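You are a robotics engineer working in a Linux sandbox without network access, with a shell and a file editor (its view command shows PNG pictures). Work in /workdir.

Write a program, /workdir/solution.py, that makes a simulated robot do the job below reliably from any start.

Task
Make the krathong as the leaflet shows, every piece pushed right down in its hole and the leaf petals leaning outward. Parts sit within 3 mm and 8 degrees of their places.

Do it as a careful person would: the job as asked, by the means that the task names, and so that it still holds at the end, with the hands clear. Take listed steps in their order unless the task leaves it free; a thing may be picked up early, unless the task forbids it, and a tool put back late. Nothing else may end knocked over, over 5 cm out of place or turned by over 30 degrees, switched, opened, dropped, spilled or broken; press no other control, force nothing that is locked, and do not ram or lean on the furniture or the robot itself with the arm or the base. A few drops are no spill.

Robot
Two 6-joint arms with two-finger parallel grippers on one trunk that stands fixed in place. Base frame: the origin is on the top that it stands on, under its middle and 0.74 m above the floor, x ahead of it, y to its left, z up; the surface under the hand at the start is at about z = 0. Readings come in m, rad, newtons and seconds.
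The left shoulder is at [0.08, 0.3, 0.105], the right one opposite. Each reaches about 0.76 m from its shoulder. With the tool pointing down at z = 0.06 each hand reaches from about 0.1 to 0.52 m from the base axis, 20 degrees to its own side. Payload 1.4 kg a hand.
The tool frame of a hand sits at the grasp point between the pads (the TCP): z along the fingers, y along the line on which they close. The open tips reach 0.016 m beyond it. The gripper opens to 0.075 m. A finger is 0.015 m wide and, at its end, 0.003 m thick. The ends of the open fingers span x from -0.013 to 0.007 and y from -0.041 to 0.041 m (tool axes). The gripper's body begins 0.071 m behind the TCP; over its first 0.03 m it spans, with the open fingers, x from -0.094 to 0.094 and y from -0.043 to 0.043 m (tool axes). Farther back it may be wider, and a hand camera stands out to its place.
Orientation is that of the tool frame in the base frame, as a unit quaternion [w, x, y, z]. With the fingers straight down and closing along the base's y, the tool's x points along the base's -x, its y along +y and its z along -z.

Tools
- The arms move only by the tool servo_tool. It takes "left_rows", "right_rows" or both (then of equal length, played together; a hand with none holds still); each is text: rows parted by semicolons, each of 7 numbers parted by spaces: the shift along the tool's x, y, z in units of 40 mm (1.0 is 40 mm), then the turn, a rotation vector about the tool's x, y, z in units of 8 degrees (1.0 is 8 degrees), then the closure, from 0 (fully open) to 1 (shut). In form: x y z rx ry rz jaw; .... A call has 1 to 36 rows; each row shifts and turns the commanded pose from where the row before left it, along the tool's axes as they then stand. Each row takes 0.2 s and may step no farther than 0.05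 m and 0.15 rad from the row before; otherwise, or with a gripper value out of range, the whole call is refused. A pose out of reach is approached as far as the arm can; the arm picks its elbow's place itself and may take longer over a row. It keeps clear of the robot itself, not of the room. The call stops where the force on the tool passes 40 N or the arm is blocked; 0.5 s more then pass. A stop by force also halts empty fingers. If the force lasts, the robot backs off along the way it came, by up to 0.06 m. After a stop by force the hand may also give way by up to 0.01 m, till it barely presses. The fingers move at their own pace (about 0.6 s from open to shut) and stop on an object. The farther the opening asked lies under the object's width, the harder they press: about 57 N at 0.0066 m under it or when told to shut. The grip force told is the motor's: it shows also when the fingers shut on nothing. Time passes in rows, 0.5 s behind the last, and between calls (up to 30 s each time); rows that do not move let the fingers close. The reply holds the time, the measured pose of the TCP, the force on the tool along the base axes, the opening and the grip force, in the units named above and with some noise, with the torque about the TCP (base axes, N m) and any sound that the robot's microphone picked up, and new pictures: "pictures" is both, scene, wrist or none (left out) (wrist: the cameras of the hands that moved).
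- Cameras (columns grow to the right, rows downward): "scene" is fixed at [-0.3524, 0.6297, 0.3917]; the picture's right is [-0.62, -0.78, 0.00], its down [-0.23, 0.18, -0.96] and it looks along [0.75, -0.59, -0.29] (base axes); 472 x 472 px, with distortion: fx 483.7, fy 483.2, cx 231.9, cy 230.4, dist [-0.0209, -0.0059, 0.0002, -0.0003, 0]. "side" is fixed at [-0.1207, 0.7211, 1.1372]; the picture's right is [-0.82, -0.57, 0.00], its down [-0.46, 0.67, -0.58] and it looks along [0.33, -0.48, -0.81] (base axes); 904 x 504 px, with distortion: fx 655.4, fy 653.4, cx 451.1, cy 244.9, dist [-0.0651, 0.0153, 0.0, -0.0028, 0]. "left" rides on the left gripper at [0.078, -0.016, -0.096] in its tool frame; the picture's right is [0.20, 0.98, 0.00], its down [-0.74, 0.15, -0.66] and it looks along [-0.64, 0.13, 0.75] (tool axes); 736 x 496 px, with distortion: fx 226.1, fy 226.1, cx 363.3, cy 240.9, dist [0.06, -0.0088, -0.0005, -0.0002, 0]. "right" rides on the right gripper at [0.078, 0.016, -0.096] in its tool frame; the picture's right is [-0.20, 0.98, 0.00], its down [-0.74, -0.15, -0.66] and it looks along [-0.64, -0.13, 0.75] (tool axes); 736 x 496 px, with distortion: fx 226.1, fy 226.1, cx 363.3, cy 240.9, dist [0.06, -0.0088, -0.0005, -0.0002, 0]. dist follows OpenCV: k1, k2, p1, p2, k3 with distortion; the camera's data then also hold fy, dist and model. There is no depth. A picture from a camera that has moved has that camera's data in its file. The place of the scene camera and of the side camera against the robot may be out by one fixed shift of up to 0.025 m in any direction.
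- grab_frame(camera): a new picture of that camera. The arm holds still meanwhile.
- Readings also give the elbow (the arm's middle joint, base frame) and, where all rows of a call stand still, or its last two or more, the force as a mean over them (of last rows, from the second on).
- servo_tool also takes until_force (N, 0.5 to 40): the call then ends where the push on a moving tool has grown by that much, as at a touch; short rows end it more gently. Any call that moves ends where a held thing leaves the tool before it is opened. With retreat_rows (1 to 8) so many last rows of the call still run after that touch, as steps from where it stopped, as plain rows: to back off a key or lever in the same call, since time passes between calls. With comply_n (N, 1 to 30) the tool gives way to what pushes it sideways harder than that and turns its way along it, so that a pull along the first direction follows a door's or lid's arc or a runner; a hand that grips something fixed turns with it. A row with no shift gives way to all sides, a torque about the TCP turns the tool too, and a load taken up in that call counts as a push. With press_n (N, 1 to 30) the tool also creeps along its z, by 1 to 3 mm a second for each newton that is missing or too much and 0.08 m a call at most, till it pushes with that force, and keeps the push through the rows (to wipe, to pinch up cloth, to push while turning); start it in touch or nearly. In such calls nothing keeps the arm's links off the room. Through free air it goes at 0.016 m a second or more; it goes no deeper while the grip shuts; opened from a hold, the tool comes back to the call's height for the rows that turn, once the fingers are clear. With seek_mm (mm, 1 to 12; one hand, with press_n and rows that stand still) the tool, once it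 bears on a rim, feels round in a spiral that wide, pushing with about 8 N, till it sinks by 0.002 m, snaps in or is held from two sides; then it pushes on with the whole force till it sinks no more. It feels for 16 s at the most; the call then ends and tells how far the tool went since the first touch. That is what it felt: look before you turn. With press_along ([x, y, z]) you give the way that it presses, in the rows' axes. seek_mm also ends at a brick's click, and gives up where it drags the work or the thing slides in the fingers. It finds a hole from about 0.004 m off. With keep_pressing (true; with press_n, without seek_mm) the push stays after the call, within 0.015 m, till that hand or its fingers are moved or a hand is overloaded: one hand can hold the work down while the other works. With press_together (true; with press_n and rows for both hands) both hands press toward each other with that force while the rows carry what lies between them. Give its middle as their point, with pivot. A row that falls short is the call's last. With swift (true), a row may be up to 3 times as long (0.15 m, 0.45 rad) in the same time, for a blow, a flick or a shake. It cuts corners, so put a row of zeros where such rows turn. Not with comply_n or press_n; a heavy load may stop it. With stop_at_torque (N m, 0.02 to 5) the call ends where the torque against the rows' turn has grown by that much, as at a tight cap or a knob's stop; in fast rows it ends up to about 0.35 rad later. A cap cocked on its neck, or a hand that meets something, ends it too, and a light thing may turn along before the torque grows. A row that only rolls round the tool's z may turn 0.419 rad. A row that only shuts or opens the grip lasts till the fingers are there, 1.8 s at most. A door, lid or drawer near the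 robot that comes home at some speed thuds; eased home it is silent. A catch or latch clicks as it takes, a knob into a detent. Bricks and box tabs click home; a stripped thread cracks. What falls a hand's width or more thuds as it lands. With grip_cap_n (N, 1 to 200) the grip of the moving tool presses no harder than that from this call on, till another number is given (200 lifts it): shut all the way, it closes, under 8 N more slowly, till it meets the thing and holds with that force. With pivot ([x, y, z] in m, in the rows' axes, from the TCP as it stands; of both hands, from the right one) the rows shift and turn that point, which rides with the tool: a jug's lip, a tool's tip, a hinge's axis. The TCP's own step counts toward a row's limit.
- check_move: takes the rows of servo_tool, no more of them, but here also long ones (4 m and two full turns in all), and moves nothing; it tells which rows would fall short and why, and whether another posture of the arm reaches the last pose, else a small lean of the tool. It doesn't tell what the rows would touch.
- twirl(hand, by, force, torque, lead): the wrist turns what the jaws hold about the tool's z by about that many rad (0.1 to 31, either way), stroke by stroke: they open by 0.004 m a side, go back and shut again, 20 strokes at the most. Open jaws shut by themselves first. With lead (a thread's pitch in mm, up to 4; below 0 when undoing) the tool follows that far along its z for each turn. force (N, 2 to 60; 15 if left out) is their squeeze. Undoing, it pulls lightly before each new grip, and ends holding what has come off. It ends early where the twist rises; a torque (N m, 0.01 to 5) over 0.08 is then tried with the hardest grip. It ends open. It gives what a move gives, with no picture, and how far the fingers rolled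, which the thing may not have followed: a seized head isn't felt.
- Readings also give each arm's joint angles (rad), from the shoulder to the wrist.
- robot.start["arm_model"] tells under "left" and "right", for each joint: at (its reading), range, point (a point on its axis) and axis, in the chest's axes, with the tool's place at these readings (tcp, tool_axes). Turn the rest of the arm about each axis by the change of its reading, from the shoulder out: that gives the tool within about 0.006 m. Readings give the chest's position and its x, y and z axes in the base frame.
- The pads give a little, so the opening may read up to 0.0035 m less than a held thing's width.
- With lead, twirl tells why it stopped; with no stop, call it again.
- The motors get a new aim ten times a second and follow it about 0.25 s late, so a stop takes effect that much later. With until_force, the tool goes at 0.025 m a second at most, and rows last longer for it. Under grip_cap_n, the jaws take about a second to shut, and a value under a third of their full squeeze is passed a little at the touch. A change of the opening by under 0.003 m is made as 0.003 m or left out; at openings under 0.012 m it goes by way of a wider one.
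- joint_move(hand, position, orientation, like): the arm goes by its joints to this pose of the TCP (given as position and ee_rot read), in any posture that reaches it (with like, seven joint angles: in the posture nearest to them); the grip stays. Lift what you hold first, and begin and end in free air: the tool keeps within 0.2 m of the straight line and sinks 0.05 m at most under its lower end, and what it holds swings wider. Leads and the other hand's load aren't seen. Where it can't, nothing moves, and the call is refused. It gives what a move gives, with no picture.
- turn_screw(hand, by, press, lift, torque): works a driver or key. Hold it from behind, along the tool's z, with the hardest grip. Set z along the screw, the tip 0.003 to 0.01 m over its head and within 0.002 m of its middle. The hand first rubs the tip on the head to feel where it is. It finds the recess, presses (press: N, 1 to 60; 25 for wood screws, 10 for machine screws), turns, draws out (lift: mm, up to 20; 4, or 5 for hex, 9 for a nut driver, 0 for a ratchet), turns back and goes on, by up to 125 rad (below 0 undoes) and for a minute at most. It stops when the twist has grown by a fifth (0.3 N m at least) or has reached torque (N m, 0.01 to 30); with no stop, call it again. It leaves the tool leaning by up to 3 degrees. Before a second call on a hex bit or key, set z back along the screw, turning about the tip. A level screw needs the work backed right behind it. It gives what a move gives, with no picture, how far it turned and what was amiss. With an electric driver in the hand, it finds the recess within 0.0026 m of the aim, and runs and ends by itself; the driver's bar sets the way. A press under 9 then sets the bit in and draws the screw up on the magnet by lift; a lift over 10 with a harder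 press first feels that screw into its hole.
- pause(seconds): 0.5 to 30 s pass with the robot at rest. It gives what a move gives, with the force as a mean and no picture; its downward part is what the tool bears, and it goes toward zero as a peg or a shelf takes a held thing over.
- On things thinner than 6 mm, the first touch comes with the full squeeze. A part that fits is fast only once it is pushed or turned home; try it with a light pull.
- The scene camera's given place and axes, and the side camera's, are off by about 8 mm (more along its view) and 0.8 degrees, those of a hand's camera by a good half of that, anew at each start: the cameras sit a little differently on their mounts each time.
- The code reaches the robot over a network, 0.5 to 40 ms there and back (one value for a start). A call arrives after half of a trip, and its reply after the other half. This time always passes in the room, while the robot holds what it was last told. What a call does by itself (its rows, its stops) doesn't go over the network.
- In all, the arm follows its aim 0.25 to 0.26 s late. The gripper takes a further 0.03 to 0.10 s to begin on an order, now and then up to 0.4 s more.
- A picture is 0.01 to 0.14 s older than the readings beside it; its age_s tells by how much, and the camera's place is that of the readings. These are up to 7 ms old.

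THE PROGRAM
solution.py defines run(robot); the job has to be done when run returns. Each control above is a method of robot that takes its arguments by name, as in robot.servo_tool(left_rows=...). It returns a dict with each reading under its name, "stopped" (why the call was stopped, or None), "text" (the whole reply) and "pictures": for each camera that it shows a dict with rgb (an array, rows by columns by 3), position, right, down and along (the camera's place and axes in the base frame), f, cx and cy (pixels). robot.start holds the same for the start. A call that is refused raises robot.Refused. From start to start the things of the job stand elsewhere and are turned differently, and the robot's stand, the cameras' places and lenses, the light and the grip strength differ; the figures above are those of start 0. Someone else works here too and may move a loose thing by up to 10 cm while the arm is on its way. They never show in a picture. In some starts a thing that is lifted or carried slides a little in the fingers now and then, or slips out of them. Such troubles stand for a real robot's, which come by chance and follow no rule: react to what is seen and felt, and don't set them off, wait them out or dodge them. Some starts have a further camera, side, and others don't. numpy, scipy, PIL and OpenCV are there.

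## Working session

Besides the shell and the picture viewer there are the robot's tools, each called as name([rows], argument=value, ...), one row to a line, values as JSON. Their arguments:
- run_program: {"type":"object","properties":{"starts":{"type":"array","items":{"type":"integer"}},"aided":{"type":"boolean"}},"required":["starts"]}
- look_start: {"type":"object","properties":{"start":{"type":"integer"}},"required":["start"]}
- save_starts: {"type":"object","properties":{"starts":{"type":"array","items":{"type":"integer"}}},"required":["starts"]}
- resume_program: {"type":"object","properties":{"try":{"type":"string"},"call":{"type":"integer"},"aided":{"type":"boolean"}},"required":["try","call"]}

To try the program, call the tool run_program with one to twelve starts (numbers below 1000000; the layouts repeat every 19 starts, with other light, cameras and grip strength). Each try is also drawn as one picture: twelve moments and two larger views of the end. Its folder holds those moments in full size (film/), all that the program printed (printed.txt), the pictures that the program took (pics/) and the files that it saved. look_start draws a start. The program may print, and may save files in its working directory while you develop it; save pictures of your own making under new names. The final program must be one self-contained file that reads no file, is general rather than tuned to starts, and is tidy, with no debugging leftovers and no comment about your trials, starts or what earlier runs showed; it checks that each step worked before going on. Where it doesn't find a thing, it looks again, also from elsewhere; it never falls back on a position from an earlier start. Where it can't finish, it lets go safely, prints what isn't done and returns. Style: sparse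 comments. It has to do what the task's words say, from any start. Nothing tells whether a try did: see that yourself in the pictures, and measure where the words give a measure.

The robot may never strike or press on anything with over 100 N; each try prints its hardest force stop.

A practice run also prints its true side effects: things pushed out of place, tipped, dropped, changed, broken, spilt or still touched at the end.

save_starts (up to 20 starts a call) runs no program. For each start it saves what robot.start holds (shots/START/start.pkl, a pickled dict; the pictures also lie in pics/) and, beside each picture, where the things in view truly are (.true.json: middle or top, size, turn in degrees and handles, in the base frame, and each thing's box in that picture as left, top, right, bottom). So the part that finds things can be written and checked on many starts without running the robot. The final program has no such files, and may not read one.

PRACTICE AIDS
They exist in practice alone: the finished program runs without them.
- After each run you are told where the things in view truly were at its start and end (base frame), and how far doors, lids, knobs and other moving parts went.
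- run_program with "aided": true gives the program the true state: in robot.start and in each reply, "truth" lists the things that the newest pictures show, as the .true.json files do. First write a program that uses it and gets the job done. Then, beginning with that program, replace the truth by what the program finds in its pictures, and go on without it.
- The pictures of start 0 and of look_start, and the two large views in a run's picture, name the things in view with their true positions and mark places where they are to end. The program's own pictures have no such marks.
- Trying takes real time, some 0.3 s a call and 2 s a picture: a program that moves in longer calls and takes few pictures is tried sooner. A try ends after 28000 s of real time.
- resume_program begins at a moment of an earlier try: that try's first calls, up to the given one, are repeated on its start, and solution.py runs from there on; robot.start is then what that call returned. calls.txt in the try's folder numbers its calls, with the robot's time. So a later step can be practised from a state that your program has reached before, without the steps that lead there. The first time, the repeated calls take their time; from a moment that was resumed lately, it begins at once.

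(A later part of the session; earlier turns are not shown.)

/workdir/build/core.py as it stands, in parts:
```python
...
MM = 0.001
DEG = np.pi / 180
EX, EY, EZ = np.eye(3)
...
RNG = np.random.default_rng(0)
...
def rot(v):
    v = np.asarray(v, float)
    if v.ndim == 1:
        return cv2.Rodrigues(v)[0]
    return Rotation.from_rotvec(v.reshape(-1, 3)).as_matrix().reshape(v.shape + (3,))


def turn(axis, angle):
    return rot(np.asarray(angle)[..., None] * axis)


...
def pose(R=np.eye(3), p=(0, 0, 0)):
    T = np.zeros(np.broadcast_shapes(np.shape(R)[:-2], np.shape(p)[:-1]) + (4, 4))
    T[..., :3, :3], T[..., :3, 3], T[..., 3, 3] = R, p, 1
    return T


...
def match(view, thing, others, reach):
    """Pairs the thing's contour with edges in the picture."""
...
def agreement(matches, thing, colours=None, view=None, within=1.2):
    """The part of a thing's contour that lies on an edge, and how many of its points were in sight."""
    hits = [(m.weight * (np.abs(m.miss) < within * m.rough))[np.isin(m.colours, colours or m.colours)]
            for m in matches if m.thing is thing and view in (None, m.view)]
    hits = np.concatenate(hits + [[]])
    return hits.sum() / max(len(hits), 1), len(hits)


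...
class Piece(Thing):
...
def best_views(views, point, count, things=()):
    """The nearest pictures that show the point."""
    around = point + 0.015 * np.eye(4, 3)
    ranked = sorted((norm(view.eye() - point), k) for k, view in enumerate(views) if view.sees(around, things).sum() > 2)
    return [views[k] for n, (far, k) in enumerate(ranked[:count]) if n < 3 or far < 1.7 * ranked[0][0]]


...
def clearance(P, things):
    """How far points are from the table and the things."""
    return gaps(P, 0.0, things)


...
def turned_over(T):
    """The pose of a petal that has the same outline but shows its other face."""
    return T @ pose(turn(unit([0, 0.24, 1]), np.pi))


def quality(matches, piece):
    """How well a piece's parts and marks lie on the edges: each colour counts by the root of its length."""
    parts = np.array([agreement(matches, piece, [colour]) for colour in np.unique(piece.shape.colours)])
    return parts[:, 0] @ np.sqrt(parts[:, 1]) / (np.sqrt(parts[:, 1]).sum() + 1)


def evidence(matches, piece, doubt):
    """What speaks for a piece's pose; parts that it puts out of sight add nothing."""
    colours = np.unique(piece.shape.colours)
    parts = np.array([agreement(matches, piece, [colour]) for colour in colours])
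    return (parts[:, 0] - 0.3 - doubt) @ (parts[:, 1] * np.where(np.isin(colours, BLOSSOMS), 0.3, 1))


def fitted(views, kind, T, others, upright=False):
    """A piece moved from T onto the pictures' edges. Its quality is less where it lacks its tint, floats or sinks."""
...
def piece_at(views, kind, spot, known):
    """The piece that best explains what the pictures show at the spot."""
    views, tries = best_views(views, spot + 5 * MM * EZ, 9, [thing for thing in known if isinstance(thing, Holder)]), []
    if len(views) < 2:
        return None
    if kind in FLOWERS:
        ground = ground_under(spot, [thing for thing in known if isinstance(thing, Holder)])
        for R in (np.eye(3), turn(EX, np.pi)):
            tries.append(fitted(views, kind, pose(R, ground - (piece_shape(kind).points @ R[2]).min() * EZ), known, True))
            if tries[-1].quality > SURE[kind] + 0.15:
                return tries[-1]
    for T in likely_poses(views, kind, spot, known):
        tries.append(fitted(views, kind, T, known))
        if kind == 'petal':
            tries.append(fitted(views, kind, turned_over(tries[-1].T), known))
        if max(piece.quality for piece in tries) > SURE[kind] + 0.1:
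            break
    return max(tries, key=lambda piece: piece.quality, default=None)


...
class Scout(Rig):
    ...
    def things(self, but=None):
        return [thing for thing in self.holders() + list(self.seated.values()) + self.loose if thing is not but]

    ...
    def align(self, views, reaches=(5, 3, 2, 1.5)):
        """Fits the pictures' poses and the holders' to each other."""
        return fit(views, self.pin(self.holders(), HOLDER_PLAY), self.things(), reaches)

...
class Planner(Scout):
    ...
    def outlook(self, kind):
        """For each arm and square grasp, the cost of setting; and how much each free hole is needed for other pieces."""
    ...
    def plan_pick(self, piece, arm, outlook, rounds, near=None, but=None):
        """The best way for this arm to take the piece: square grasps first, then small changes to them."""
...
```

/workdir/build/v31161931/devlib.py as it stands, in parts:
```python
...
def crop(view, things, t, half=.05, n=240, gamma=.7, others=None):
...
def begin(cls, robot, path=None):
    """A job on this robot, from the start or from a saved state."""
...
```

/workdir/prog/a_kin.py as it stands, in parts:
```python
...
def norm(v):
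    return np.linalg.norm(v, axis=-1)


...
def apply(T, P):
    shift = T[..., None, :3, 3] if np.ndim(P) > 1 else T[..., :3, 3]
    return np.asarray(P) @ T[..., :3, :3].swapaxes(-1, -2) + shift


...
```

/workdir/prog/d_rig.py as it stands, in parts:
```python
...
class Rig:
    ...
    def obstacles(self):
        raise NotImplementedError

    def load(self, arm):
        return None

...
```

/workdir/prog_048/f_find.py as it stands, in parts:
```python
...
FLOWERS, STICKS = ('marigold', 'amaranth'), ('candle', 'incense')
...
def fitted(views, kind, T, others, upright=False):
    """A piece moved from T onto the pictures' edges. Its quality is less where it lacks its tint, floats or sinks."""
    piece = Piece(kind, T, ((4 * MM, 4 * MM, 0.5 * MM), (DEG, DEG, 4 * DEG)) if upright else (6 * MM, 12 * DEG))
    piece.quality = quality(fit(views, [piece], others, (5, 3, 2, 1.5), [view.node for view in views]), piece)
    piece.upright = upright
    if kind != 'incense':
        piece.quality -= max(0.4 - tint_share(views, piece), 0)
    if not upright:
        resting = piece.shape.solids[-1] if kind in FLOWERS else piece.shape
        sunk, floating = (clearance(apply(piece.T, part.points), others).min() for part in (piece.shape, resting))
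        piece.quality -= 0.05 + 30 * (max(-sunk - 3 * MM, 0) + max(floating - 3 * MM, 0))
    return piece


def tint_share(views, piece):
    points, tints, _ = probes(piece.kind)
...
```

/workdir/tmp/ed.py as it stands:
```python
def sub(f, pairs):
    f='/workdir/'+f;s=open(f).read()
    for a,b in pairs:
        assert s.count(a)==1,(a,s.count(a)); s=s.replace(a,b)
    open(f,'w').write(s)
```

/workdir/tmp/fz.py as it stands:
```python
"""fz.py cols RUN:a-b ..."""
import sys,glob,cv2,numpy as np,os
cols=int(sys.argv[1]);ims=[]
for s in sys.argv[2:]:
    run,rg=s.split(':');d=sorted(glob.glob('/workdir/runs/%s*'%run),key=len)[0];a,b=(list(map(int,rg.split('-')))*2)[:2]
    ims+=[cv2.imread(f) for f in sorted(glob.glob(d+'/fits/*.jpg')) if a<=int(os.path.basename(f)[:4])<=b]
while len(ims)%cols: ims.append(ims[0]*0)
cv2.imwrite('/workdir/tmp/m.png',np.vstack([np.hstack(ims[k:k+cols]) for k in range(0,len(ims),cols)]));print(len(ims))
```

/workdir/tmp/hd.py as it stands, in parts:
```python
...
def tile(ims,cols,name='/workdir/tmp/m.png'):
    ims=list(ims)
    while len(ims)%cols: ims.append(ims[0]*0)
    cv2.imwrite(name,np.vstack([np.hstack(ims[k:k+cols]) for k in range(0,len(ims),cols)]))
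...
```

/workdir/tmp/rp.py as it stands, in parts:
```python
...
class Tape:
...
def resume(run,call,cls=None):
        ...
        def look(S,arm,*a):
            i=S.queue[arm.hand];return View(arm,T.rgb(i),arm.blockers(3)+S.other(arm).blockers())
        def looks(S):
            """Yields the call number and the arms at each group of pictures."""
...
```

```bash
cd /workdir; for s in 38 40 41; do echo "--- $s"; grep -vE 'joint_move|  fix' runs/049_start$s/log.txt | cut -c1-175 | awk '{k=$0; sub(/^[0-9]+ /,"",k); if (k!=p) print; p=k}' | head -48; done
```

```text
--- 38
8 == pick incense [ 0.43 -0.34  0.07] tilt 3 by right  lean -33 risk 0.0 cost 0.4 (13 s, cpu 5, 254 MB)
24   closed incense True s3.6/23.1
30 == lay down incense by right (48 s, cpu 6, 254 MB)
42 == pick incense [ 0.43 -0.28  0.07] tilt 3 by right  lean -31 risk 0.1 cost 0.4 (77 s, cpu 10, 259 MB)
55   closed incense True s4.0/23.4
62 dropping incense [ 0.27 -0.24  0.19]
63 == pick candle [ 0.43 -0.22  0.06] tilt 0 by right  lean -31 risk 0.1 cost 0.6 (117 s, cpu 12, 260 MB)
78   closed candle True s12.2/18.9
85 dropping candle [ 0.22 -0.23  0.19]
102   closer [ 0.23 -0.23  0.18] (0.06,) [('mar', '0.72', 0), ('mar', '0.79', 0), ('mar', '0.76', 0), ('inc', '0.00', 0), ('can', '0.87', 179)]
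103 == pick candle [ 0.22 -0.23  0.05] tilt 179 by right  lean -137 risk 0.2 cost 3.1 (202 s, cpu 22, 939 MB)
118   closed candle True s12.5/10.0
126 == lay down candle by right (230 s, cpu 25, 939 MB)
156   closer [0.17 0.04 0.02] (0.06,) [('pet', '0.85', 106), ('can', '0.64', 89)]
157 == pick candle [0.17 0.04 0.01] tilt 89 by left  lean -70 risk 0.9 cost 2.3 (298 s, cpu 35, 946 MB)
173   closed candle True s12.5/9.7
177 == set candle in 15 by left lean -72 (327 s, cpu 37, 946 MB)
249 ++ SEATED 15 candle
267   closer [ 0.16 -0.09  0.03] (0.06,) [('inc', '0.57', 90)]
279   closer [ 0.16 -0.09  0.03] (0.13,) [('inc', '0.66', 90)]
291   closer [ 0.27 -0.23  0.18] (0.06,) [('mar', '0.72', 0), ('ama', '0.89', 0), ('mar', '0.86', 0), ('inc', '0.64', 96)]
292 == pick incense [ 0.43 -0.4   0.07] tilt 1 by right  lean -33 risk 0.1 cost 0.4 (571 s, cpu 66, 948 MB)
306   closed incense True s4.0/23.3
312 == set incense in 18 by right lean -34 (594 s, cpu 68, 948 MB)
342 ++ SEATED 18 incense
347 == pick incense [ 0.15 -0.09  0.  ] tilt 90 by right  lean -59 risk 2.6 cost 3.8 (661 s, cpu 79, 948 MB)
368   closed incense True s4.0/24.3
372 == set incense in 17 by right lean -60 (690 s, cpu 81, 948 MB)
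406 ++ SEATED 17 incense
410 !! SETBACK no incense can be taken < work_on
411 == inspect [15, 17, 18] (988 s, cpu 290, 948 MB)
426 == end (1014 s, cpu 291, 948 MB)
--- 40
8 == pick incense [ 0.42 -0.37  0.07] tilt 1 by right  lean -32 risk 0.0 cost 0.4 (15 s, cpu 5, 250 MB)
22   closed incense True s4.0/17.1
28 == lay down incense by right (46 s, cpu 5, 250 MB)
38 == pick incense [ 0.42 -0.43  0.07] tilt 2 by right  lean -30 risk 0.1 cost 0.4 (71 s, cpu 10, 262 MB)
49   closed incense True s4.0/18.7
56 dropping incense [ 0.31 -0.34  0.17]
57 == pick candle [ 0.41 -0.31  0.06] tilt 0 by right  lean -25 risk 0.1 cost 0.4 (108 s, cpu 12, 292 MB)
72   closed candle True s12.2/12.2
79 dropping candle [ 0.23 -0.34  0.17]
104   closer [ 0.23 -0.34  0.15] (0.06,) [('mar', '0.82', 0), ('ama', '0.87', 0), ('ama', '0.81', 0), ('ama', '0.81', 0), ('can', '0.57', 80), ('inc', '0.51', 92)]
104 == pick candle [ 0.18 -0.35  0.01] tilt 80 by right  lean -63 risk 0.8 cost 1.9 (190 s, cpu 24, 960 MB)
117   closed candle True s12.4/11.7
121 == set candle in 15 by right lean -64 (216 s, cpu 25, 960 MB)
153 ++ SEATED 15 candle
171   closer [ 0.18 -0.2   0.03] (0.06,) [('inc', '0.58', 90)]
172 == pick incense [ 0.43 -0.49  0.07] tilt 2 by right  lean -31 risk 0.1 cost 0.4 (325 s, cpu 38, 962 MB)
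185   closed incense True s4.0/18.2
191 == set incense in 17 by right lean -33 (353 s, cpu 40, 962 MB)
217 ++ SEATED 17 incense
222 == pick incense [ 0.18 -0.19  0.  ] tilt 90 by right  lean -55 risk 1.7 cost 2.8 (419 s, cpu 46, 962 MB)
239   closed incense True s4.0/19.0
243 == set incense in 16 by right lean -56 (451 s, cpu 48, 962 MB)
273 ++ SEATED 16 incense
278 == pick incense [ 0.27 -0.3   0.01] tilt 92 by right  lean 48 risk 3.5 cost 5.6 (536 s, cpu 58, 962 MB)
297   closed incense False s0.0/37.7
298 !! SETBACK the fingers missed the incense < work_on pick
316   closer [ 0.27 -0.3   0.01] (0.06,) [('ama', '0.87', 0), ('ama', '0.81', 0), ('ama', '0.64', 98), ('inc', '0.54', 92)]
316 !! SETBACK no incense can be taken < work_on
317 == inspect [15, 16, 17] (728 s, cpu 171, 966 MB)
337 == end (756 s, cpu 174, 966 MB)
--- 41
8 == pick incense [ 0.39 -0.38  0.07] tilt 2 by right  lean -32 risk 0.0 cost 0.3 (16 s, cpu 5, 230 MB)
25   closed incense True s3.8/21.2
31 == lay down incense by right (54 s, cpu 6, 230 MB)
41 == pick incense [ 0.4  -0.32  0.07] tilt 0 by right  lean -30 risk 0.0 cost 0.3 (77 s, cpu 10, 234 MB)
58   closed incense True s3.8/20.2
65 dropping incense [ 0.37 -0.3   0.17]
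66 == pick candle [ 0.4  -0.27  0.06] tilt 0 by right  lean 7 risk 0.1 cost 0.7 (122 s, cpu 13, 297 MB)
89   closed candle True s12.3/11.6
98 dropping candle [ 0.22 -0.24  0.19]
129   closer [ 0.25 -0.21  0.17] (0.06,) [('ama', '0.87', 0), ('ama', '0.85', 0), ('can', '0.75', 91)]
129 == pick candle [ 0.29 -0.15  0.01] tilt 91 by right  lean -71 risk 1.7 cost 3.1 (219 s, cpu 24, 918 MB)
148   closed candle True s11.5/10.7
152 == set candle in 15 by right lean -76 (252 s, cpu 26, 918 MB)
188 ++ SEATED 15 candle
204   closer [0.39 0.02 0.03] (0.06,) [('pet', '0.86', 84), ('inc', '0.51', 86)]
223   closer [0.39 0.02 0.03] (0.13,) [('pet', '0.86', 84), ('inc', '0.51', 86)]
252   closer [ 0.37 -0.3   0.16] (0.06,) [('mar', '0.85', 58), ('ama', '0.87', 0), ('ama', '0.85', 0), ('inc', '0.00', 0)]
273   closer [ 0.37 -0.3   0.16] (0.13,) [('ama', '0.87', 0), ('ama', '0.81', 0), ('mar', '0.74', 56), ('inc', '0.50', 114)]
274 == pick incense [ 0.39 -0.44  0.07] tilt 0 by right  lean -32 risk 0.1 cost 0.4 (494 s, cpu 55, 920 MB)
294   closed incense True s3.8/50.9
304 == set incense in 18 by right lean -32 (536 s, cpu 58, 920 MB)
368 ++ SEATED 18 incense
377 == pick incense [ 0.41 -0.31  0.03] tilt 114 by right  lean -158 risk 1.1 cost 9.3 (637 s, cpu 70, 920 MB)
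394   closed incense True s3.8/21.6
402 == lay down incense by right (677 s, cpu 75, 920 MB)
443   closer [ 0.38 -0.13  0.04] (0.06,) [('ama', '0.87', 0), ('inc', '0.54', 90)]
443 == pick incense [ 0.38 -0.12  0.  ] tilt 90 by right  lean 85 risk 1.5 cost 3.9 (747 s, cpu 88, 921 MB)
470   closed incense False s0.0/38.9
471 !! SETBACK the fingers missed the incense < work_on pick
494   closer [ 0.38 -0.12  0.  ] (0.06,) [('ama', '0.87', 0), ('inc', '0.70', 90)]
495 == pick incense [ 0.38 -0.12  0.  ] tilt 90 by right  lean -123 risk 1.6 cost 4.1 (836 s, cpu 103, 921 MB)
525   closed incense True s3.8/21.9
533 == upright incense by right lean -122 swing -90 cost 2.9 at [0.42 0.11 0.13] (876 s, cpu 107, 921 MB)
594   lean now -40 hold -1.8
595 == set incense in 17 by right lean -40 (971 s, cpu 110, 921 MB)
627 ++ SEATED 17 incense
631 !! SETBACK no incense can be taken < work_on
632 == inspect [15, 17, 18] (1261 s, cpu 308, 921 MB)
649 == end (1287 s, cpu 310, 921 MB)
```

```bash
cd /workdir && grep -vE 'joint_move|  fix' runs/049_start32/log.txt | cut -c1-165 | awk '{k=$0; sub(/^[0-9]+ /,"",k); if (k!=p) print; p=k}' | head -70 | tail -58; awk '$1>=400 && $1<=411' runs/049_start38/log.txt | cut -c1-150 | sort | uniq -c | head -5
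```

```text
116 == lay down candle by right (222 s, cpu 27, 908 MB)
140   closer [ 0.14 -0.16  0.02] (0.06,) [('inc', '0.00', 69), ('mar', '0.80', 0), ('can', '0.67', 90)]
141 == pick candle [ 0.13 -0.16  0.01] tilt 90 by right  lean 77 risk 0.8 cost 3.1 (275 s, cpu 34, 918 MB)
154   closed candle True s12.2/11.1
158 == upright candle by right lean 76 swing 100 cost 2.1 at [0.34 0.22 0.16] (297 s, cpu 36, 918 MB)
202   lean now 12 hold 5.1
203 == set candle in 15 by right lean 12 (383 s, cpu 38, 918 MB)
233 ++ SEATED 15 candle
251   closer [ 0.15 -0.04  0.03] (0.06,) [('pet', '0.87', 77), ('inc', '0.42', 88)]
265   closer [ 0.15 -0.04  0.03] (0.13,) [('pet', '0.87', 77), ('inc', '0.46', 90)]
279   closer [ 0.31 -0.23  0.18] (0.06,) [('ama', '0.87', 0), ('ama', '0.82', 0), ('mar', '0.77', 0), ('inc', '0.30', 70)]
291   closer [ 0.31 -0.23  0.18] (0.13,) [('ama', '0.90', 0), ('ama', '0.92', 0), ('mar', '0.83', 0), ('inc', '0.46', 68)]
292 == pick incense [ 0.39 -0.46  0.07] tilt 3 by right  lean -33 risk 0.1 cost 0.4 (612 s, cpu 74, 919 MB)
303   closed incense True s3.8/50.3
309 == set incense in 18 by right lean -32 (638 s, cpu 77, 919 MB)
341 ++ SEATED 18 incense
346 == pick incense [ 0.33 -0.17  0.04] tilt 68 by right  lean -114 risk 0.4 cost 2.9 (710 s, cpu 86, 919 MB)
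359   closed incense True s3.8/22.3
363 == upright incense by right lean -114 swing -82 cost 3.2 at [0.2  0.05 0.12] (734 s, cpu 89, 919 MB)
420   lean now -113 hold 0.7
420 == upright incense by right lean -113 swing -81 cost 2.3 at [0.33 0.17 0.12] (819 s, cpu 95, 919 MB)
469   lean now -116 hold 8.1
470 == upright incense by right lean -116 swing -84 cost 2.8 at [0.21 0.12 0.08] (910 s, cpu 102, 919 MB)
540   lean now -112 hold 6.0
541 == lay down incense by right (1015 s, cpu 108, 919 MB)
541 !! SETBACK no place to lay the incense down < work_on carry_on lay_down
543 == upright incense by right lean -112 swing -80 cost 3.0 at [0.39 0.23 0.14] (1022 s, cpu 110, 919 MB)
590   lean now -108 hold 8.0
591 == upright incense by right lean -108 swing -76 cost 2.6 at [0.18 0.06 0.1 ] (1112 s, cpu 117, 919 MB)
640   lean now -90 hold 2.3
641 == upright incense by right lean -90 swing -58 cost 2.2 at [0.28 0.17 0.13] (1204 s, cpu 124, 919 MB)
694   lean now -91 hold 4.9
695 == lay down incense by right (1296 s, cpu 130, 919 MB)
719   closer [ 0.14 -0.15  0.02] (0.06,) [('inc', '0.46', 90), ('mar', '0.83', 0), ('inc', '0.46', 88)]
720 == pick incense [ 0.14 -0.15  0.  ] tilt 88 by right  lean -77 risk 1.2 cost 3.0 (1352 s, cpu 140, 919 MB)
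737   closed incense True s3.6/23.4
741 == set incense in 17 by right lean -77 (1381 s, cpu 143, 919 MB)
753 !! SETBACK the incense has turned in the fingers < work_on carry_on set_in lowest
755 == upright incense by right lean -80 swing -56 cost 1.9 at [0.34 0.15 0.14] (1413 s, cpu 147, 919 MB)
806   lean now -76 hold 3.1
807 == upright incense by right lean -76 swing -52 cost 1.7 at [0.42 0.18 0.13] (1504 s, cpu 155, 919 MB)
854   lean now -50 hold 4.7
855 == set incense in 17 by right lean -50 (1582 s, cpu 163, 919 MB)
961 !! SETBACK the incense has turned in the fingers < work_on carry_on set_in lowest
963 == upright incense by right lean -81 swing -57 cost 2.3 at [0.45 0.17 0.13] (1766 s, cpu 185, 919 MB)
1010   lean now -76 hold 7.0
1011 == upright incense by right lean -76 swing -52 cost 2.4 at [0.46 0.15 0.17] (1846 s, cpu 193, 919 MB)
1060   lean now -73 hold 8.3
1061 == upright incense by right lean -73 swing -49 cost 2.4 at [0.49 0.08 0.17] (1931 s, cpu 202, 919 MB)
1110   lean now -52 hold 8.9
1111 == set incense in 17 by right lean -52 (2012 s, cpu 208, 919 MB)
1139 !! SETBACK the incense has turned in the fingers < work_on carry_on set_in lowest
1141 == upright incense by right lean -77 swing -69 cost 2.9 at [0.34 0.18 0.2 ] (2067 s, cpu 217, 919 MB)
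1194   lean now -66 hold 9.8
1195 == set incense in 17 by right lean -66 (2160 s, cpu 224, 919 MB)
1416 !! SETBACK something is in the way of the right hand < work_on carry_on set_in settle
1420 == lay down incense by right (2546 s, cpu 262, 919 MB)
1420 !! SETBACK no place to lay the incense down < work_on carry_on lay_down
      1 401   fix inc q0.70 moved [0.2 0.4 0.1|0.5 -0.2 0.0] dr 0.1 0.6 hole 15.0|0.4 tip [-0.2 -0.1 -1.4] s0.16 w3.6 f24.3 l-59 sh0.99/192,0.99/126
      1 405   fix inc q0.72 moved [-0.3 1.7 0.1|1.3 0.2 0.0] dr 0.2 0.6 hole 1.6|0.9 tip [ -0.    0.2 -14.8] s0.18 w3.6 f23.7 l-61 sh0.99/177,0.91/126
      1 406 ++ SEATED 17 incense
      1 410   fix-seated 17 q0.76 n206 [-0.4 -0.2 1.4|0.2 -0.6 0.0]
     25 410 !! SETBACK no incense can be taken < work_on
```

```bash
cd /workdir && grep -E '!!|gone|base moved' runs/046_start*/log.txt | grep -vE 'would meet|can be taken' | cut -c10-150; echo; grep -hE "^[0-9]+   fix" runs/04[68]_start*/log.txt -H | awk '{m=$0; sub(/.*moved \[/,"",m); sub(/\].*/,"",m); split(m,a,/[ |]/); d=sqrt(a[1]^2+a[2]^2+a[3]^2); if (d>5 && $0 ~ / w[0-9]/) print}' | cut -c10-150 | head -40
```

```text
start21/log.txt:1190 !! SETBACK the petal has left the fingers < work_on carry_on upright check_hold
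start21/log.txt:1269 !! SETBACK the petal has left the fingers < work_on carry_on upright check_hold
start23/log.txt:1368 !! SETBACK something is in the way of the left hand < work_on pick settle
start23/log.txt:1399 !! SETBACK the petal has left the fingers < work_on pick check_hold
start23/log.txt:1449 !! SETBACK the fingers missed the petal < work_on pick
start23/log.txt:1534 !! SETBACK the petal has left the fingers < work_on carry_on upright check_hold
start25/log.txt:421 !! SETBACK the fingers missed the amaranth < work_on pick
start25/log.txt:740 !! SETBACK the petal is not where it was < work_on pick refit
start25/log.txt:1583 !! SETBACK the fingers missed the incense < work_on pick
start26/log.txt:713 !! SETBACK the petal is not where it was < work_on pick refit
start26/log.txt:854 !! SETBACK the petal is not where it was < work_on pick refit
start26/log.txt:1534 !! SETBACK the petal is not where it was < work_on pick refit
start27/log.txt:1659   gone 1 sh0.13/111
start27/log.txt:1659 !! SETBACK the base or a rack has been moved < work_on pick refit fix
start30/log.txt:641 !! SETBACK the amaranth has left the fingers < work_on carry_on upright check_hold
start30/log.txt:679 !! SETBACK the amaranth is not where it was < work_on pick refit
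start30/log.txt:1619 !! SETBACK something is in the way of the left hand < work_on shove settle
start30/log.txt:1744 !! SETBACK the petal has turned in the fingers < work_on carry_on set_in lowest
start30/log.txt:1746 !! SETBACK no place to lay the petal down < work_on carry_on lay_down

start21/log.txt:176   fix mar q0.71 moved [-2.3 2.2 4.5|-2.1 5.4 -0.3] dr 0.1 0.7 hole 15.9|6.0 tip [-3.6  1.4 -0.7] s0.33 w34.2 f1.3 l-8 sh0
start21/log.txt:180   fix mar q0.63 moved [2.5 -2.4 -4.1|3.9 -5.4 0.1] dr 0.2 0.3 hole 18.8|2.1 tip [0.3 0.9 2.4] s0.19 w34.2 f1.3 l-11 sh0.9
start21/log.txt:972   fix pet q0.77 moved [0.2 5.1 -1.7|7.8 -0.4 3.9] dr 1.6 1.6 w41.7 f2.5 l-37 
start21/log.txt:1183   fix pet q0.40 moved [1.0 -2.4 4.9|-11.9 -2.7 -0.4] dr 1.1 1.1 w41.4 f2.6 l36 
start23/log.txt:481   fix ama q0.70 moved [-0.2 -4.7 7.4|-0.5 -0.0 0.1] dr 0.0 w22.2 f1.9 l-145 
start23/log.txt:1177   fix pet q0.76 moved [-0.1 8.1 -0.2|19.9 -0.0 0.9] dr 1.2 1.2 w42.0 f2.0 l-51 
start23/log.txt:1283   fix pet q0.74 moved [-0.0 5.7 -0.7|10.3 0.1 -0.9] dr 0.8 0.8 w41.4 f1.8 l-34 
start23/log.txt:1527   fix pet q0.54 moved [-0.2 7.3 -0.2|23.3 -0.3 10.2] dr 0.9 0.9 w44.4 f0.6 l-36 
start25/log.txt:212   fix mar q0.65 moved [0.8 4.6 3.8|1.6 -0.1 -0.6] dr 1.7 0.2 hole 28.1|0.9 tip [ 1.4 -7.  10.9] s0.25 w34.7 f0.9 l-26 sh0
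start25/log.txt:1455   fix pet q0.63 moved [0.2 5.2 -1.4|13.9 -0.1 -0.2] dr 0.9 0.9 w39.4 f4.4 l-24 
start25/log.txt:1461   fix pet q0.59 moved [-0.4 7.8 1.8|21.3 0.3 -0.6] dr 0.8 0.8 w39.4 f4.4 l-13 
start25/log.txt:1467   fix pet q0.63 moved [-0.6 9.6 2.7|20.6 0.1 -0.9] dr 0.9 0.9 w39.4 f4.3 l-12 
start25/log.txt:1473   fix pet q0.62 moved [-0.6 8.2 3.0|18.4 0.3 -0.6] dr 0.3 0.3 w39.4 f4.3 l-10 
start26/log.txt:421   fix mar q0.75 moved [0.6 -2.5 -6.0|0.6 0.1 -0.2] dr 0.1 0.4 hole 3.6|0.8 tip [  0.5   1.3 -19.7] s3.30 w31.2 f3.4 l-11 
start26/log.txt:1581   fix pet q0.89 moved [2.1 4.2 2.0|3.3 -5.1 1.5] dr 0.0 w42.0 f2.4 l-88 
start26/log.txt:1627   fix pet q0.61 moved [-0.6 13.4 2.1|30.9 1.3 -9.7] dr 0.8 0.8 w42.0 f2.5 l-25 
start27/log.txt:200   fix mar q0.73 moved [0.7 3.5 5.5|1.4 0.1 -0.7] dr 1.3 0.2 hole 37.8|1.5 tip [-1.7  4.4 21.1] s0.28 w35.3 f0.2 l-8 sh1.0
start27/log.txt:1055   fix pet q0.62 moved [-0.3 4.9 -2.1|10.2 -0.5 0.4] dr 1.7 1.7 w41.4 f2.5 l-34 
start27/log.txt:1239   fix pet q0.73 moved [1.1 -4.7 7.2|-1.7 0.5 -1.2] dr 0.3 hole 39.3|3.1 tip [-2.   0.6 22.8] s0.31 w41.0 f2.0 l-2 sh0.79
start27/log.txt:1354   fix pet q0.90 moved [0.0 5.6 -1.1|14.1 -0.6 -1.3] dr 0.6 0.6 w43.2 f1.3 l-60 
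start27/log.txt:1518   fix pet q0.58 moved [0.0 0.8 5.8|1.9 0.7 4.7] dr 0.9 0.9 w41.4 f2.6 l-113 
start30/log.txt:550   fix ama q0.47 moved [0.6 -5.9 -1.0|-26.8 -0.2 -1.5] dr 1.0 1.0 w22.6 f1.6 l83 
start30/log.txt:560   fix ama q0.60 moved [-0.1 4.8 5.4|33.6 -0.8 1.8] dr 0.4 0.4 w22.6 f1.2 l50 
start30/log.txt:568   fix ama q0.50 moved [0.1 1.1 6.6|-0.9 0.2 0.2] dr 1.2 1.2 w22.8 f1.6 l23 
start30/log.txt:574   fix ama q0.53 moved [-0.4 -10.9 5.5|-60.3 1.4 -3.5] dr 0.3 0.3 w22.8 f1.5 l56 
start30/log.txt:590   fix ama q0.60 moved [-0.3 -5.0 0.1|-30.6 0.5 -2.5] dr 0.3 0.3 w22.8 f1.7 l58 
start30/log.txt:594   fix ama q0.47 moved [-0.3 -0.1 -9.0|4.1 -0.5 0.2] dr 0.7 0.7 w22.6 f1.4 l54 
start30/log.txt:614   fix ama q0.69 moved [1.1 -3.6 4.9|-3.4 -0.9 0.1] dr 0.0 0.0 w22.6 f1.0 l67 
start30/log.txt:620   fix ama q0.43 moved [1.5 -5.2 7.9|-26.5 -5.1 1.3] dr 0.3 0.3 w22.6 f0.7 l66 
start30/log.txt:722   fix ama q0.57 moved [-0.7 7.1 2.6|33.5 1.4 0.9] dr 1.0 hole 33.9|33.8 tip [-12.9 -10.2  19.4] s3.76 w22.6 f1.5 l-93 sh0
start30/log.txt:726   fix ama q0.50 moved [1.0 -6.7 2.7|-34.2 -1.9 -0.2] dr 0.2 0.8 hole 31.3|0.5 tip [ 0.4 -0.5 14.9] s1.13 w22.6 f2.0 l-58 
start30/log.txt:1252   fix pet q0.77 moved [-0.5 -5.4 1.0|-10.5 0.2 -0.4] dr 0.8 0.8 w41.4 f2.5 l18 
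start30/log.txt:1517   fix pet q0.75 moved [-0.1 4.7 -3.2|17.3 0.1 -1.5] dr 1.0 1.0 w43.9 f0.7 l-58 
start30/log.txt:1654   fix pet q0.37 moved [-1.3 -7.2 1.6|-26.3 3.0 -1.0] dr 0.0 w47.7 f2.6 l-125 
start30/log.txt:1667   fix pet q0.39 moved [0.9 -1.9 -12.9|-3.8 -3.0 0.9] dr 1.4 1.4 w47.7 f2.8 l-129 
start30/log.txt:1738   fix pet q0.26 moved [1.5 0.1 -7.7|-2.9 -2.4 0.5] dr 1.0 hole 15.9|3.7 tip [-0.1 -6.1 -1.4] s1.49 w47.7 f3.0 l-32 sh0.3
start30/log.txt:1742   fix pet q0.27 moved [-3.9 27.5 17.3|77.2 13.1 -2.6] dr 0.1 0.2 hole 38.7|74.4 tip [-7.5 38.8 26.1] s0.71 w47.7 f3.0 l4
start30/log.txt:1745   fix pet q0.44 moved [5.4 -8.1 3.3|-20.3 -9.3 2.4] dr 0.0 w47.7 f3.0 l23 
start30/log.txt:1852   fix pet q0.74 moved [-0.3 5.5 -1.0|8.1 -0.1 0.5] dr 1.7 1.7 w43.1 f2.5 l-15 
start32/log.txt:288   fix mar q0.71 moved [-0.3 -4.7 -7.4|-3.8 1.0 0.1] dr 1.0 hole 23.8|4.2 tip [3.5 4.3 7. ] s1.61 w35.6 f0.4 l-6 sh0.99/16
```

```bash
cd /workdir/tmp && cat > s6.py <<'E'
from rp import *
for run,call in (('049_start38',411),('049_start40',278),('049_start40',317),('049_start41',632)):
    d=pickle.load(open('/workdir/runs/%s/states/%04d.pkl'%(run,call),'rb'))
    class R: start=d['start'];Refused=Exception
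    S=begin(Job,R,'/workdir/runs/%s/states/%04d.pkl'%(run,call))
    for p in [p for p in S.loose if p.kind=='incense']:
        P=apply(p.T,np.outer([-.018,.02,.06,.105],EZ));O=S.outlook('incense')
        print(run,call,'q%.2f'%p.quality,'ends',(P[[0,-1]]*1e3).round(),'in rack',(apply(inv(S.racks[1].T),P[[0,-1]])*1e3).round().tolist(),'base',(S.base.T[:2,3]*1e3).round(),
              'room',(1e3*clearance(P+8*MM*EZ,S.obstacles(p))).round(),[(a.hand,round(S.plan_pick(p,a,O,6).risk,1)) for a in S.arms])
E
python s6.py 2>&1 | tr -d '\n' | sed 's/049_/\n049_/g'; echo; python fz.py 8 049_start32:363-420 049_start32:590-640
```

```text
049_start38 411 q0.64 ends [[ 307. -237.   14.] [ 395. -152.    0.]] in rack [[-37.0, 71.0, 14.0], [51.0, 157.0, 0.0]] base [352.   9.] room [ 8. -3.  5.  7.] [('left', np.float64(17.3)), ('right', np.float64(10.9))]
049_start40 278 q0.51 ends [[ 301. -350.   13.] [ 234. -247.    8.]] in rack [[-31.0, 65.0, 12.0], [-87.0, 174.0, 7.0]] base [ 348. -105.] room [12. 10.  9. 16.] [('left', np.float64(4.7)), ('right', np.float64(3.3))]
049_start40 317 q0.54 ends [[ 277. -321.   12.] [ 368. -405.    7.]] in rack [[-51.0, 96.0, 11.0], [30.0, 4.0, 7.0]] base [ 349. -105.] room [ 11.   9. -12.   6.] [('left', np.float64(inf)), ('right', np.float64(12.5))]
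049_start41 632 q0.51 ends [[385.  45.   2.] [339. 158.   9.]] in rack [[75.0, 400.0, 1.0], [28.0, 513.0, 9.0]] base [239. -65.] room [10. 12.  5.  8.] [('left', np.float64(10.0)), ('right', np.float64(11.4))]
32
```

```bash
cd /workdir/tmp && cat > s7.py <<'E'
from rp import *
CASES=(('049_start38',103,411,279,291),('049_start40',278,317,298,316),('049_start41',129,632,188,223),('049_start32',141,346,233,265),('049_start32',141,346,265,291),('049_start40',57,278,79,104))
def case(run,call,later,a,b):
    import rp
    T=Tape(run);T.first=0
    orig=rp.Tape;rp.Tape=lambda r:T
    S=resume(run,call,Job);rp.Tape=orig;views=[]
    for i,arms in S.looks():
        if i>b: break
        if i>a: views+=[S.look(x) for x in arms]
    d=pickle.load(open('/workdir/runs/%s/states/%04d.pkl'%(run,later),'rb'))
    S.loose=[Piece(k,T_) for k,T_,q,u in d['loose'] if k!='incense' or T_[2,2]>.9]
    for a_ in S.arms: a_.held=None
    S.align(views)
    sticks=[Piece(k,T_) for k,T_,q,u in d['loose'] if k=='incense' and T_[2,2]<.9]
    p=min(sticks,key=lambda p:np.mean([norm(v.eye()-p.centre) for v in views]))
    return S,views,p
if __name__=='__main__':
    ims=[]
    for c in CASES:
        S,views,p=case(*c);V=best_views(views,p.centre,4)
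        ims+=[crop(V[k%len(V)],[p],apply(p.T,[0,0,.01]),.13,330,1) for k in (0,1)]
    tile(ims,4)
E
python s7.py
```

```text
(no output)
```

View /workdir/tmp/m.png

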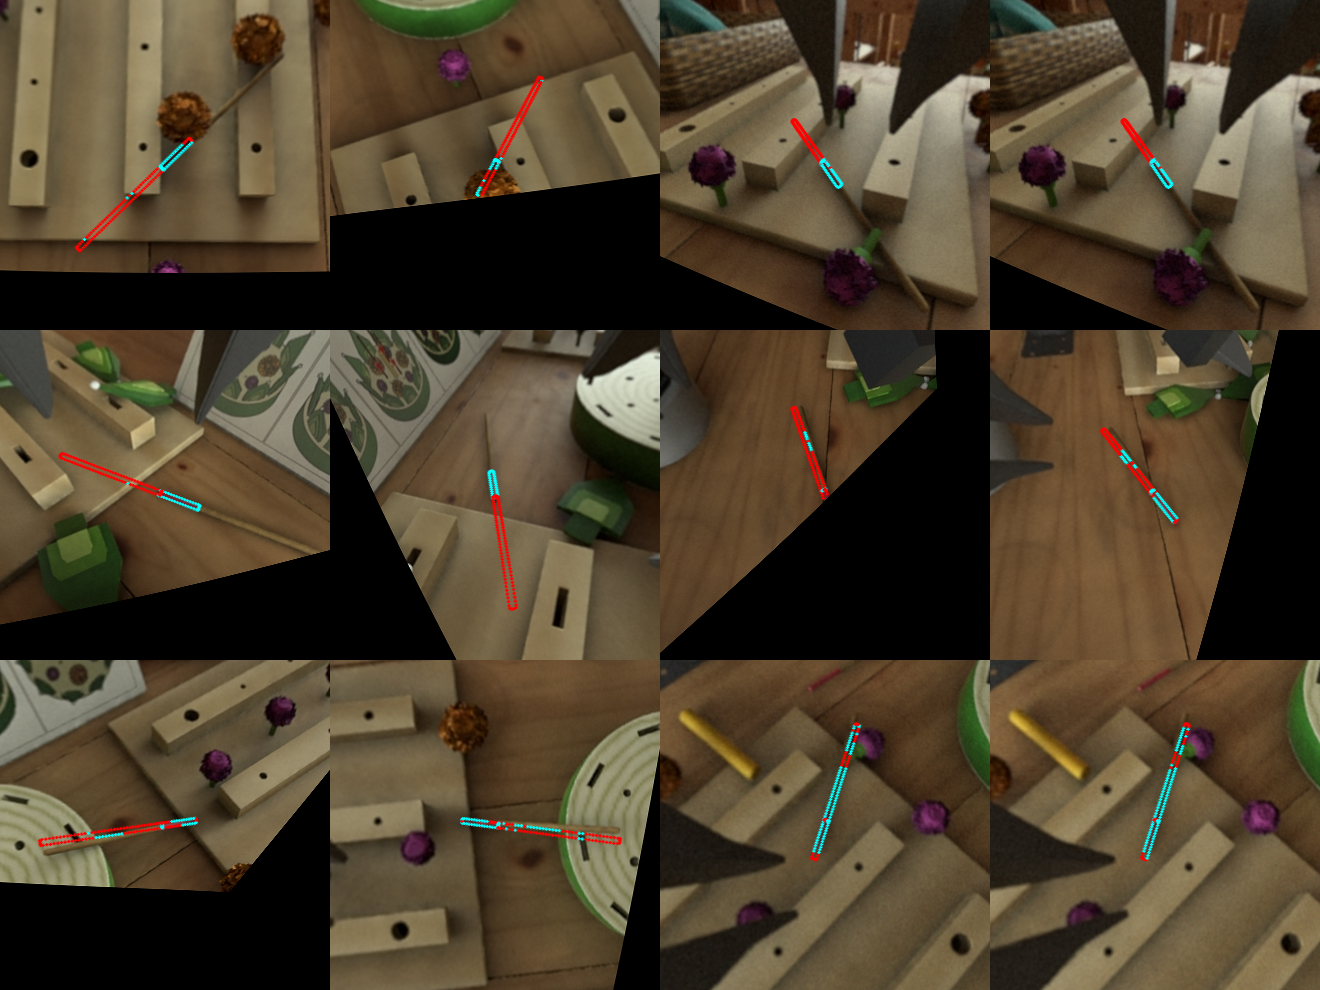

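```bash
cd /workdir/tmp && python - <<'E'
from ed import sub
sub('prog/f_find.py',[('''def quality(matches, piece):''','''def fanned(T, count=16):
    """Poses of an incense stick that share its red foot; the rest has no tint of its own, and may lie on either side."""
    turns = rot(RNG.normal(0, 3 * DEG, (count, 3))) @ turn(EX, np.pi * (np.arange(count) % 2))
    return T @ pose(turns, -2.5 * MM * EZ) @ pose(p=2.5 * MM * EZ)


def quality(matches, piece):'''),
('''            tries.append(fitted(views, kind, turned_over(tries[-1].T), known))
''','''            tries.append(fitted(views, kind, turned_over(tries[-1].T), known))
        if kind == 'incense':
            tries += [fitted(views, kind, each, known) for each in fanned(tries[-1].T)]
''')])
E
cd .. && ./mk.sh && cd tmp && cat > s8.py <<'E'
from s7 import *
import core,time
ims=[]
orig=core.fitted
for c in CASES:
    S,views,p=case(*c);t=time.process_time();Q=[]
    def spy(*a):
        x=orig(*a);Q.append((x.quality,np.sign(x.T[:3,2]@p.T[:3,2])));return x
    core.fitted=spy
    new=core.piece_at(views,'incense',apply(p.T,[0,0,-.002]),S.things())
    print(c[0],'q%.2f'%new.quality,'angle to old %.0f'%np.degrees(np.arccos(new.T[:3,2]@p.T[:3,2])),'cpu %.1f'%(time.process_time()-t),'same',np.sort([q for q,s in Q if s>0])[::-1][:5],'rev',np.sort([q for q,s in Q if s<0])[::-1][:5],len(Q))
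    V=best_views(views,new.centre,4)
    ims+=[crop(V[k%len(V)],[new],apply(new.T,[0,0,.04]),.09,300,1) for k in (0,2)]
tile(ims,4)
E
python s8.py
```

```text
049_start38 q0.80 angle to old 172 cpu 1.5 same [0.63 0.5  0.49 0.48 0.47] rev [0.8  0.79 0.79 0.79 0.78] 17
049_start40 q0.60 angle to old 1 cpu 1.7 same [0.6  0.6  0.59 0.59 0.58] rev [0.48 0.48 0.48 0.47 0.45] 17
049_start41 q0.63 angle to old 6 cpu 7.5 same [0.63 0.63 0.62 0.62 0.62] rev [0.59 0.58 0.58 0.49 0.48] 51
049_start32 q0.59 angle to old 4 cpu 5.2 same [0.59 0.59 0.58 0.58 0.58] rev [0.39 0.38 0.38 0.38 0.38] 51
049_start32 q0.61 angle to old 4 cpu 2.9 same [0.61 0.61 0.6  0.6  0.58] rev [0.12 0.12 0.12 0.11 0.11] 17
049_start40 q0.74 angle to old 1 cpu 3.3 same [0.74 0.74 0.73 0.73 0.72] rev [0.55 0.54 0.53 0.53 0.53] 17
```

```bash
cd /workdir/tmp && sed -n '/^def match/,/^def fit/p' ../prog/b_fit.py; sed -n '/^def agreement/,/^$/p' ../prog/b_fit.py; cat > s9.py <<'E'
from s7 import *
import core,time
orig=core.fitted
for c in CASES:
    S,views,p=case(*c);Q=[]
    def spy(*a):
        x=orig(*a);Q.append((x.quality,np.sign(x.T[:3,2]@p.T[:3,2]),x,a[0]));return x
    core.fitted=spy
    new=core.piece_at(views,'incense',apply(p.T,[0,0,-.002]),S.things())
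    for s in (1,-1):
        q,_,x,V=max((e for e in Q if e[1]==s),key=lambda e:e[0]);m=[y for y in (match(v,x,S.things(),1.5) for v in V) if y]
        print(c[0],s,'q%.2f'%q,len(V),*['%s %.2f/%d'%(col,*agreement(m,x,[col])) for col in np.unique(x.shape.colours)],'ev %.0f'%evidence(m,x,0),'z',(apply(x.T,np.outer([-.018,.105],EZ))[:,2]*1e3).round())
E
python s9.py
```

```text
def match(view, thing, others, reach):
    """Pairs the thing's contour with edges in the picture."""
    T = thing.T
    P, tangent, side, colours = thing.shape.outline(apply(inv(T), view.eye()))
    k = view.sees(apply(T, P), [other for other in others if other is not thing])
    if not k.any():
        return None
    P, tangent, side, colours = P[k], tangent[k], side[k], colours[k]
    uv = view.pixel(apply(T, P))
    normal = unit(view.pixel(apply(T, P + 1e-4 * tangent)) - uv)[:, ::-1] * [1, -1]
    normal *= np.sign(((view.pixel(apply(T, P + 1e-4 * side)) - uv) * normal).sum(1))[:, None]
    shift, weight = find_edges(view, uv, normal, colours, reach + ('orange' in colours))
    return SimpleNamespace(view=view, thing=thing, P=P, normal=normal, goal=(uv * normal).sum(1) + shift,
                           weight=weight, miss=shift, colours=colours, rough=1 + (colours == 'orange'),
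                           trust=np.where(np.isin(colours, BLOSSOMS), BLOSSOM_TRUST, 1))


def agreement(matches, thing, colours=None, view=None, within=1.2):
    """The part of a thing's contour that lies on an edge, and how many of its points were in sight."""
    hits = [(m.weight * (np.abs(m.miss) < within * m.rough))[np.isin(m.colours, colours or m.colours)]
            for m in matches if m.thing is thing and view in (None, m.view)]
    hits = np.concatenate(hits + [[]])
    return hits.sum() / max(len(hits), 1), len(hits)


def fit(views, things, others=(), reaches=(8, 5, 3, 2, 2), fixed=()):
def agreement(matches, thing, colours=None, view=None, within=1.2):
    """The part of a thing's contour that lies on an edge, and how many of its points were in sight."""
    hits = [(m.weight * (np.abs(m.miss) < within * m.rough))[np.isin(m.colours, colours or m.colours)]
            for m in matches if m.thing is thing and view in (None, m.view)]
    hits = np.concatenate(hits + [[]])
    return hits.sum() / max(len(hits), 1), len(hits)

049_start38 1 q0.63 3 band 0.99/17 red 0.92/59 tan 0.18/29 ev 45 z [14. -1.]
049_start38 -1 q0.80 3 band 0.24/6 red 1.00/57 tan 0.95/132 ev 125 z [10. 41.]
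049_start40 1 q0.60 4 band 0.90/37 red 0.89/150 tan 0.13/34 ev 105 z [12.  6.]
049_start40 -1 q0.48 4 band 0.09/37 red 0.69/96 tan 0.57/271 ev 103 z [11. 13.]
049_start41 1 q0.63 8 band 0.93/73 red 0.93/284 tan 0.22/135 ev 214 z [ 3. -1.]
049_start41 -1 q0.59 8 band 0.91/77 red 0.88/292 tan 0.39/640 ev 273 z [2. 6.]
049_start32 1 q0.59 6 band 1.00/56 red 0.89/228 tan 0.34/440 ev 193 z [3. 2.]
049_start32 -1 q0.39 6 band 0.66/56 red 0.90/218 tan 0.02/396 ev 40 z [3. 2.]
049_start32 1 q0.61 8 band 0.97/74 red 0.91/287 tan 0.39/652 ev 285 z [12. 55.]
049_start32 -1 q0.12 8 band 0.87/76 red 0.93/299 tan 0.81/23 ev 244 z [ 23. -25.]
049_start40 1 q0.74 8 band 1.00/64 red 0.90/264 tan 0.63/549 ev 384 z [12. 10.]
049_start40 -1 q0.55 8 band 0.76/76 red 0.91/265 tan 0.08/191 ev 155 z [13.  8.]
```

```bash
cd /workdir/tmp && python - <<'E'
from ed import sub
sub('prog/f_find.py',[('''        piece.quality -= 0.05 + 30 * (max(-sunk - 3 * MM, 0) + max(floating - 3 * MM, 0))
''','''        piece.quality -= 0.05 + 30 * (max(-sunk - 3 * MM, 0) + max(floating - 3 * MM, 0))
        if kind in STICKS:
            axis = apply(piece.T, np.outer(np.linspace(0, piece.shape.points[:, 2].max(), 20), EZ))
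            piece.quality -= 0.7 * (clearance(axis + 2 * MM * EZ, others) < 0).mean()
''')])
E
cd .. && ./mk.sh && cd tmp && python s8.py
```

```text
049_start38 q0.80 angle to old 172 cpu 1.7 same [ 0.1  -0.1  -0.1  -0.12 -0.12] rev [0.8  0.79 0.79 0.79 0.78] 17
049_start40 q0.62 angle to old 179 cpu 4.0 same [0.35 0.34 0.32 0.31 0.28] rev [0.62 0.61 0.59 0.48 0.48] 51
049_start41 q0.59 angle to old 175 cpu 6.6 same [0.18 0.18 0.18 0.17 0.17] rev [0.59 0.58 0.58 0.51 0.5 ] 51
049_start32 q0.59 angle to old 4 cpu 5.3 same [0.59 0.59 0.59 0.59 0.59] rev [0.38 0.38 0.38 0.38 0.38] 51
049_start32 q0.61 angle to old 4 cpu 2.8 same [0.61 0.61 0.61 0.58 0.52] rev [-0.41 -0.41 -0.42 -0.42 -0.43] 17
049_start40 q0.72 angle to old 2 cpu 2.8 same [0.72 0.72 0.72 0.71 0.71] rev [0.2  0.19 0.18 0.18 0.18] 17
```

```bash
cd /workdir/tmp && awk '$1>=363 && $1<=420' ../runs/049_start32/log.txt | grep -v joint | cut -c1-130; awk '$1>=533 && $1<=595' ../runs/049_start41/log.txt | grep -v joint | cut -c1-130; python fz.py 6 049_start32:368-412
```

```text
363 == upright incense by right lean -114 swing -82 cost 3.2 at [0.2  0.05 0.12] (734 s, cpu 89, 919 MB)
372   fix inc q0.80 moved [-0.1 -0.6 0.6|-0.4 0.2 0.1] dr 1.4 1.4 w3.8 f22.7 l-114 
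376   fix inc q0.79 moved [0.1 0.2 -0.1|0.2 -0.0 -0.0] dr 0.5 0.5 w3.8 f22.4 l-114 
382   fix inc q0.69 moved [-0.2 25.8 5.4|26.9 0.4 0.2] dr 0.3 0.3 w3.8 f22.1 l-113 
390   fix inc q0.69 moved [-0.1 27.0 4.2|27.2 -0.0 0.3] dr 0.7 0.7 w3.8 f22.5 l-113 
398   fix inc q0.70 moved [-0.6 24.6 6.2|27.2 0.1 0.2] dr 0.8 0.8 w3.8 f22.5 l-113 
411   fix inc q0.68 moved [-0.5 24.2 6.6|27.2 -0.1 0.3] dr 1.0 1.0 w3.8 f22.4 l-113 
420   fix inc q0.65 moved [-0.1 -0.2 0.0|-0.2 -0.1 -0.1] dr 0.8 0.8 w3.8 f23.0 l-113 
420   lean now -113 hold 0.7
420 == upright incense by right lean -113 swing -81 cost 2.3 at [0.33 0.17 0.12] (819 s, cpu 95, 919 MB)
533   fix inc q0.70 moved [0.0 0.0 0.0|0.0 0.0 0.0] dr 0.0 w3.8 f21.6 l-122 
533 == upright incense by right lean -122 swing -90 cost 2.9 at [0.42 0.11 0.13] (876 s, cpu 107, 921 MB)
545   fix inc q0.87 moved [0.5 -0.0 0.4|0.7 -0.1 -0.4] dr 1.2 1.2 w3.8 f21.9 l-123 
556   fix inc q0.85 moved [-0.0 0.0 -0.0|0.1 -0.0 -0.0] dr 0.3 0.3 w3.8 f21.0 l-123 
562   fix inc q0.78 moved [-0.8 5.9 -0.7|7.1 0.5 -0.2] dr 0.8 0.8 w3.8 f21.9 l-100 
573   fix inc q0.72 moved [0.6 -0.3 0.8|0.6 0.1 -0.0] dr 1.4 1.4 w3.5 f20.9 l-66 
584   fix inc q0.93 moved [-0.5 7.7 -0.2|8.8 0.3 0.1] dr 0.6 0.6 w3.5 f20.7 l-40 
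590   fix inc q0.91 moved [-0.4 7.0 -0.4|8.0 0.2 0.1] dr 0.8 0.8 w3.5 f20.5 l-40 
594   fix inc q0.81 moved [0.1 0.1 0.1|0.1 -0.1 -0.0] dr 1.2 1.2 w3.5 f20.1 l-40 
594   lean now -40 hold -1.8
595 == set incense in 17 by right lean -40 (971 s, cpu 110, 921 MB)
12
```

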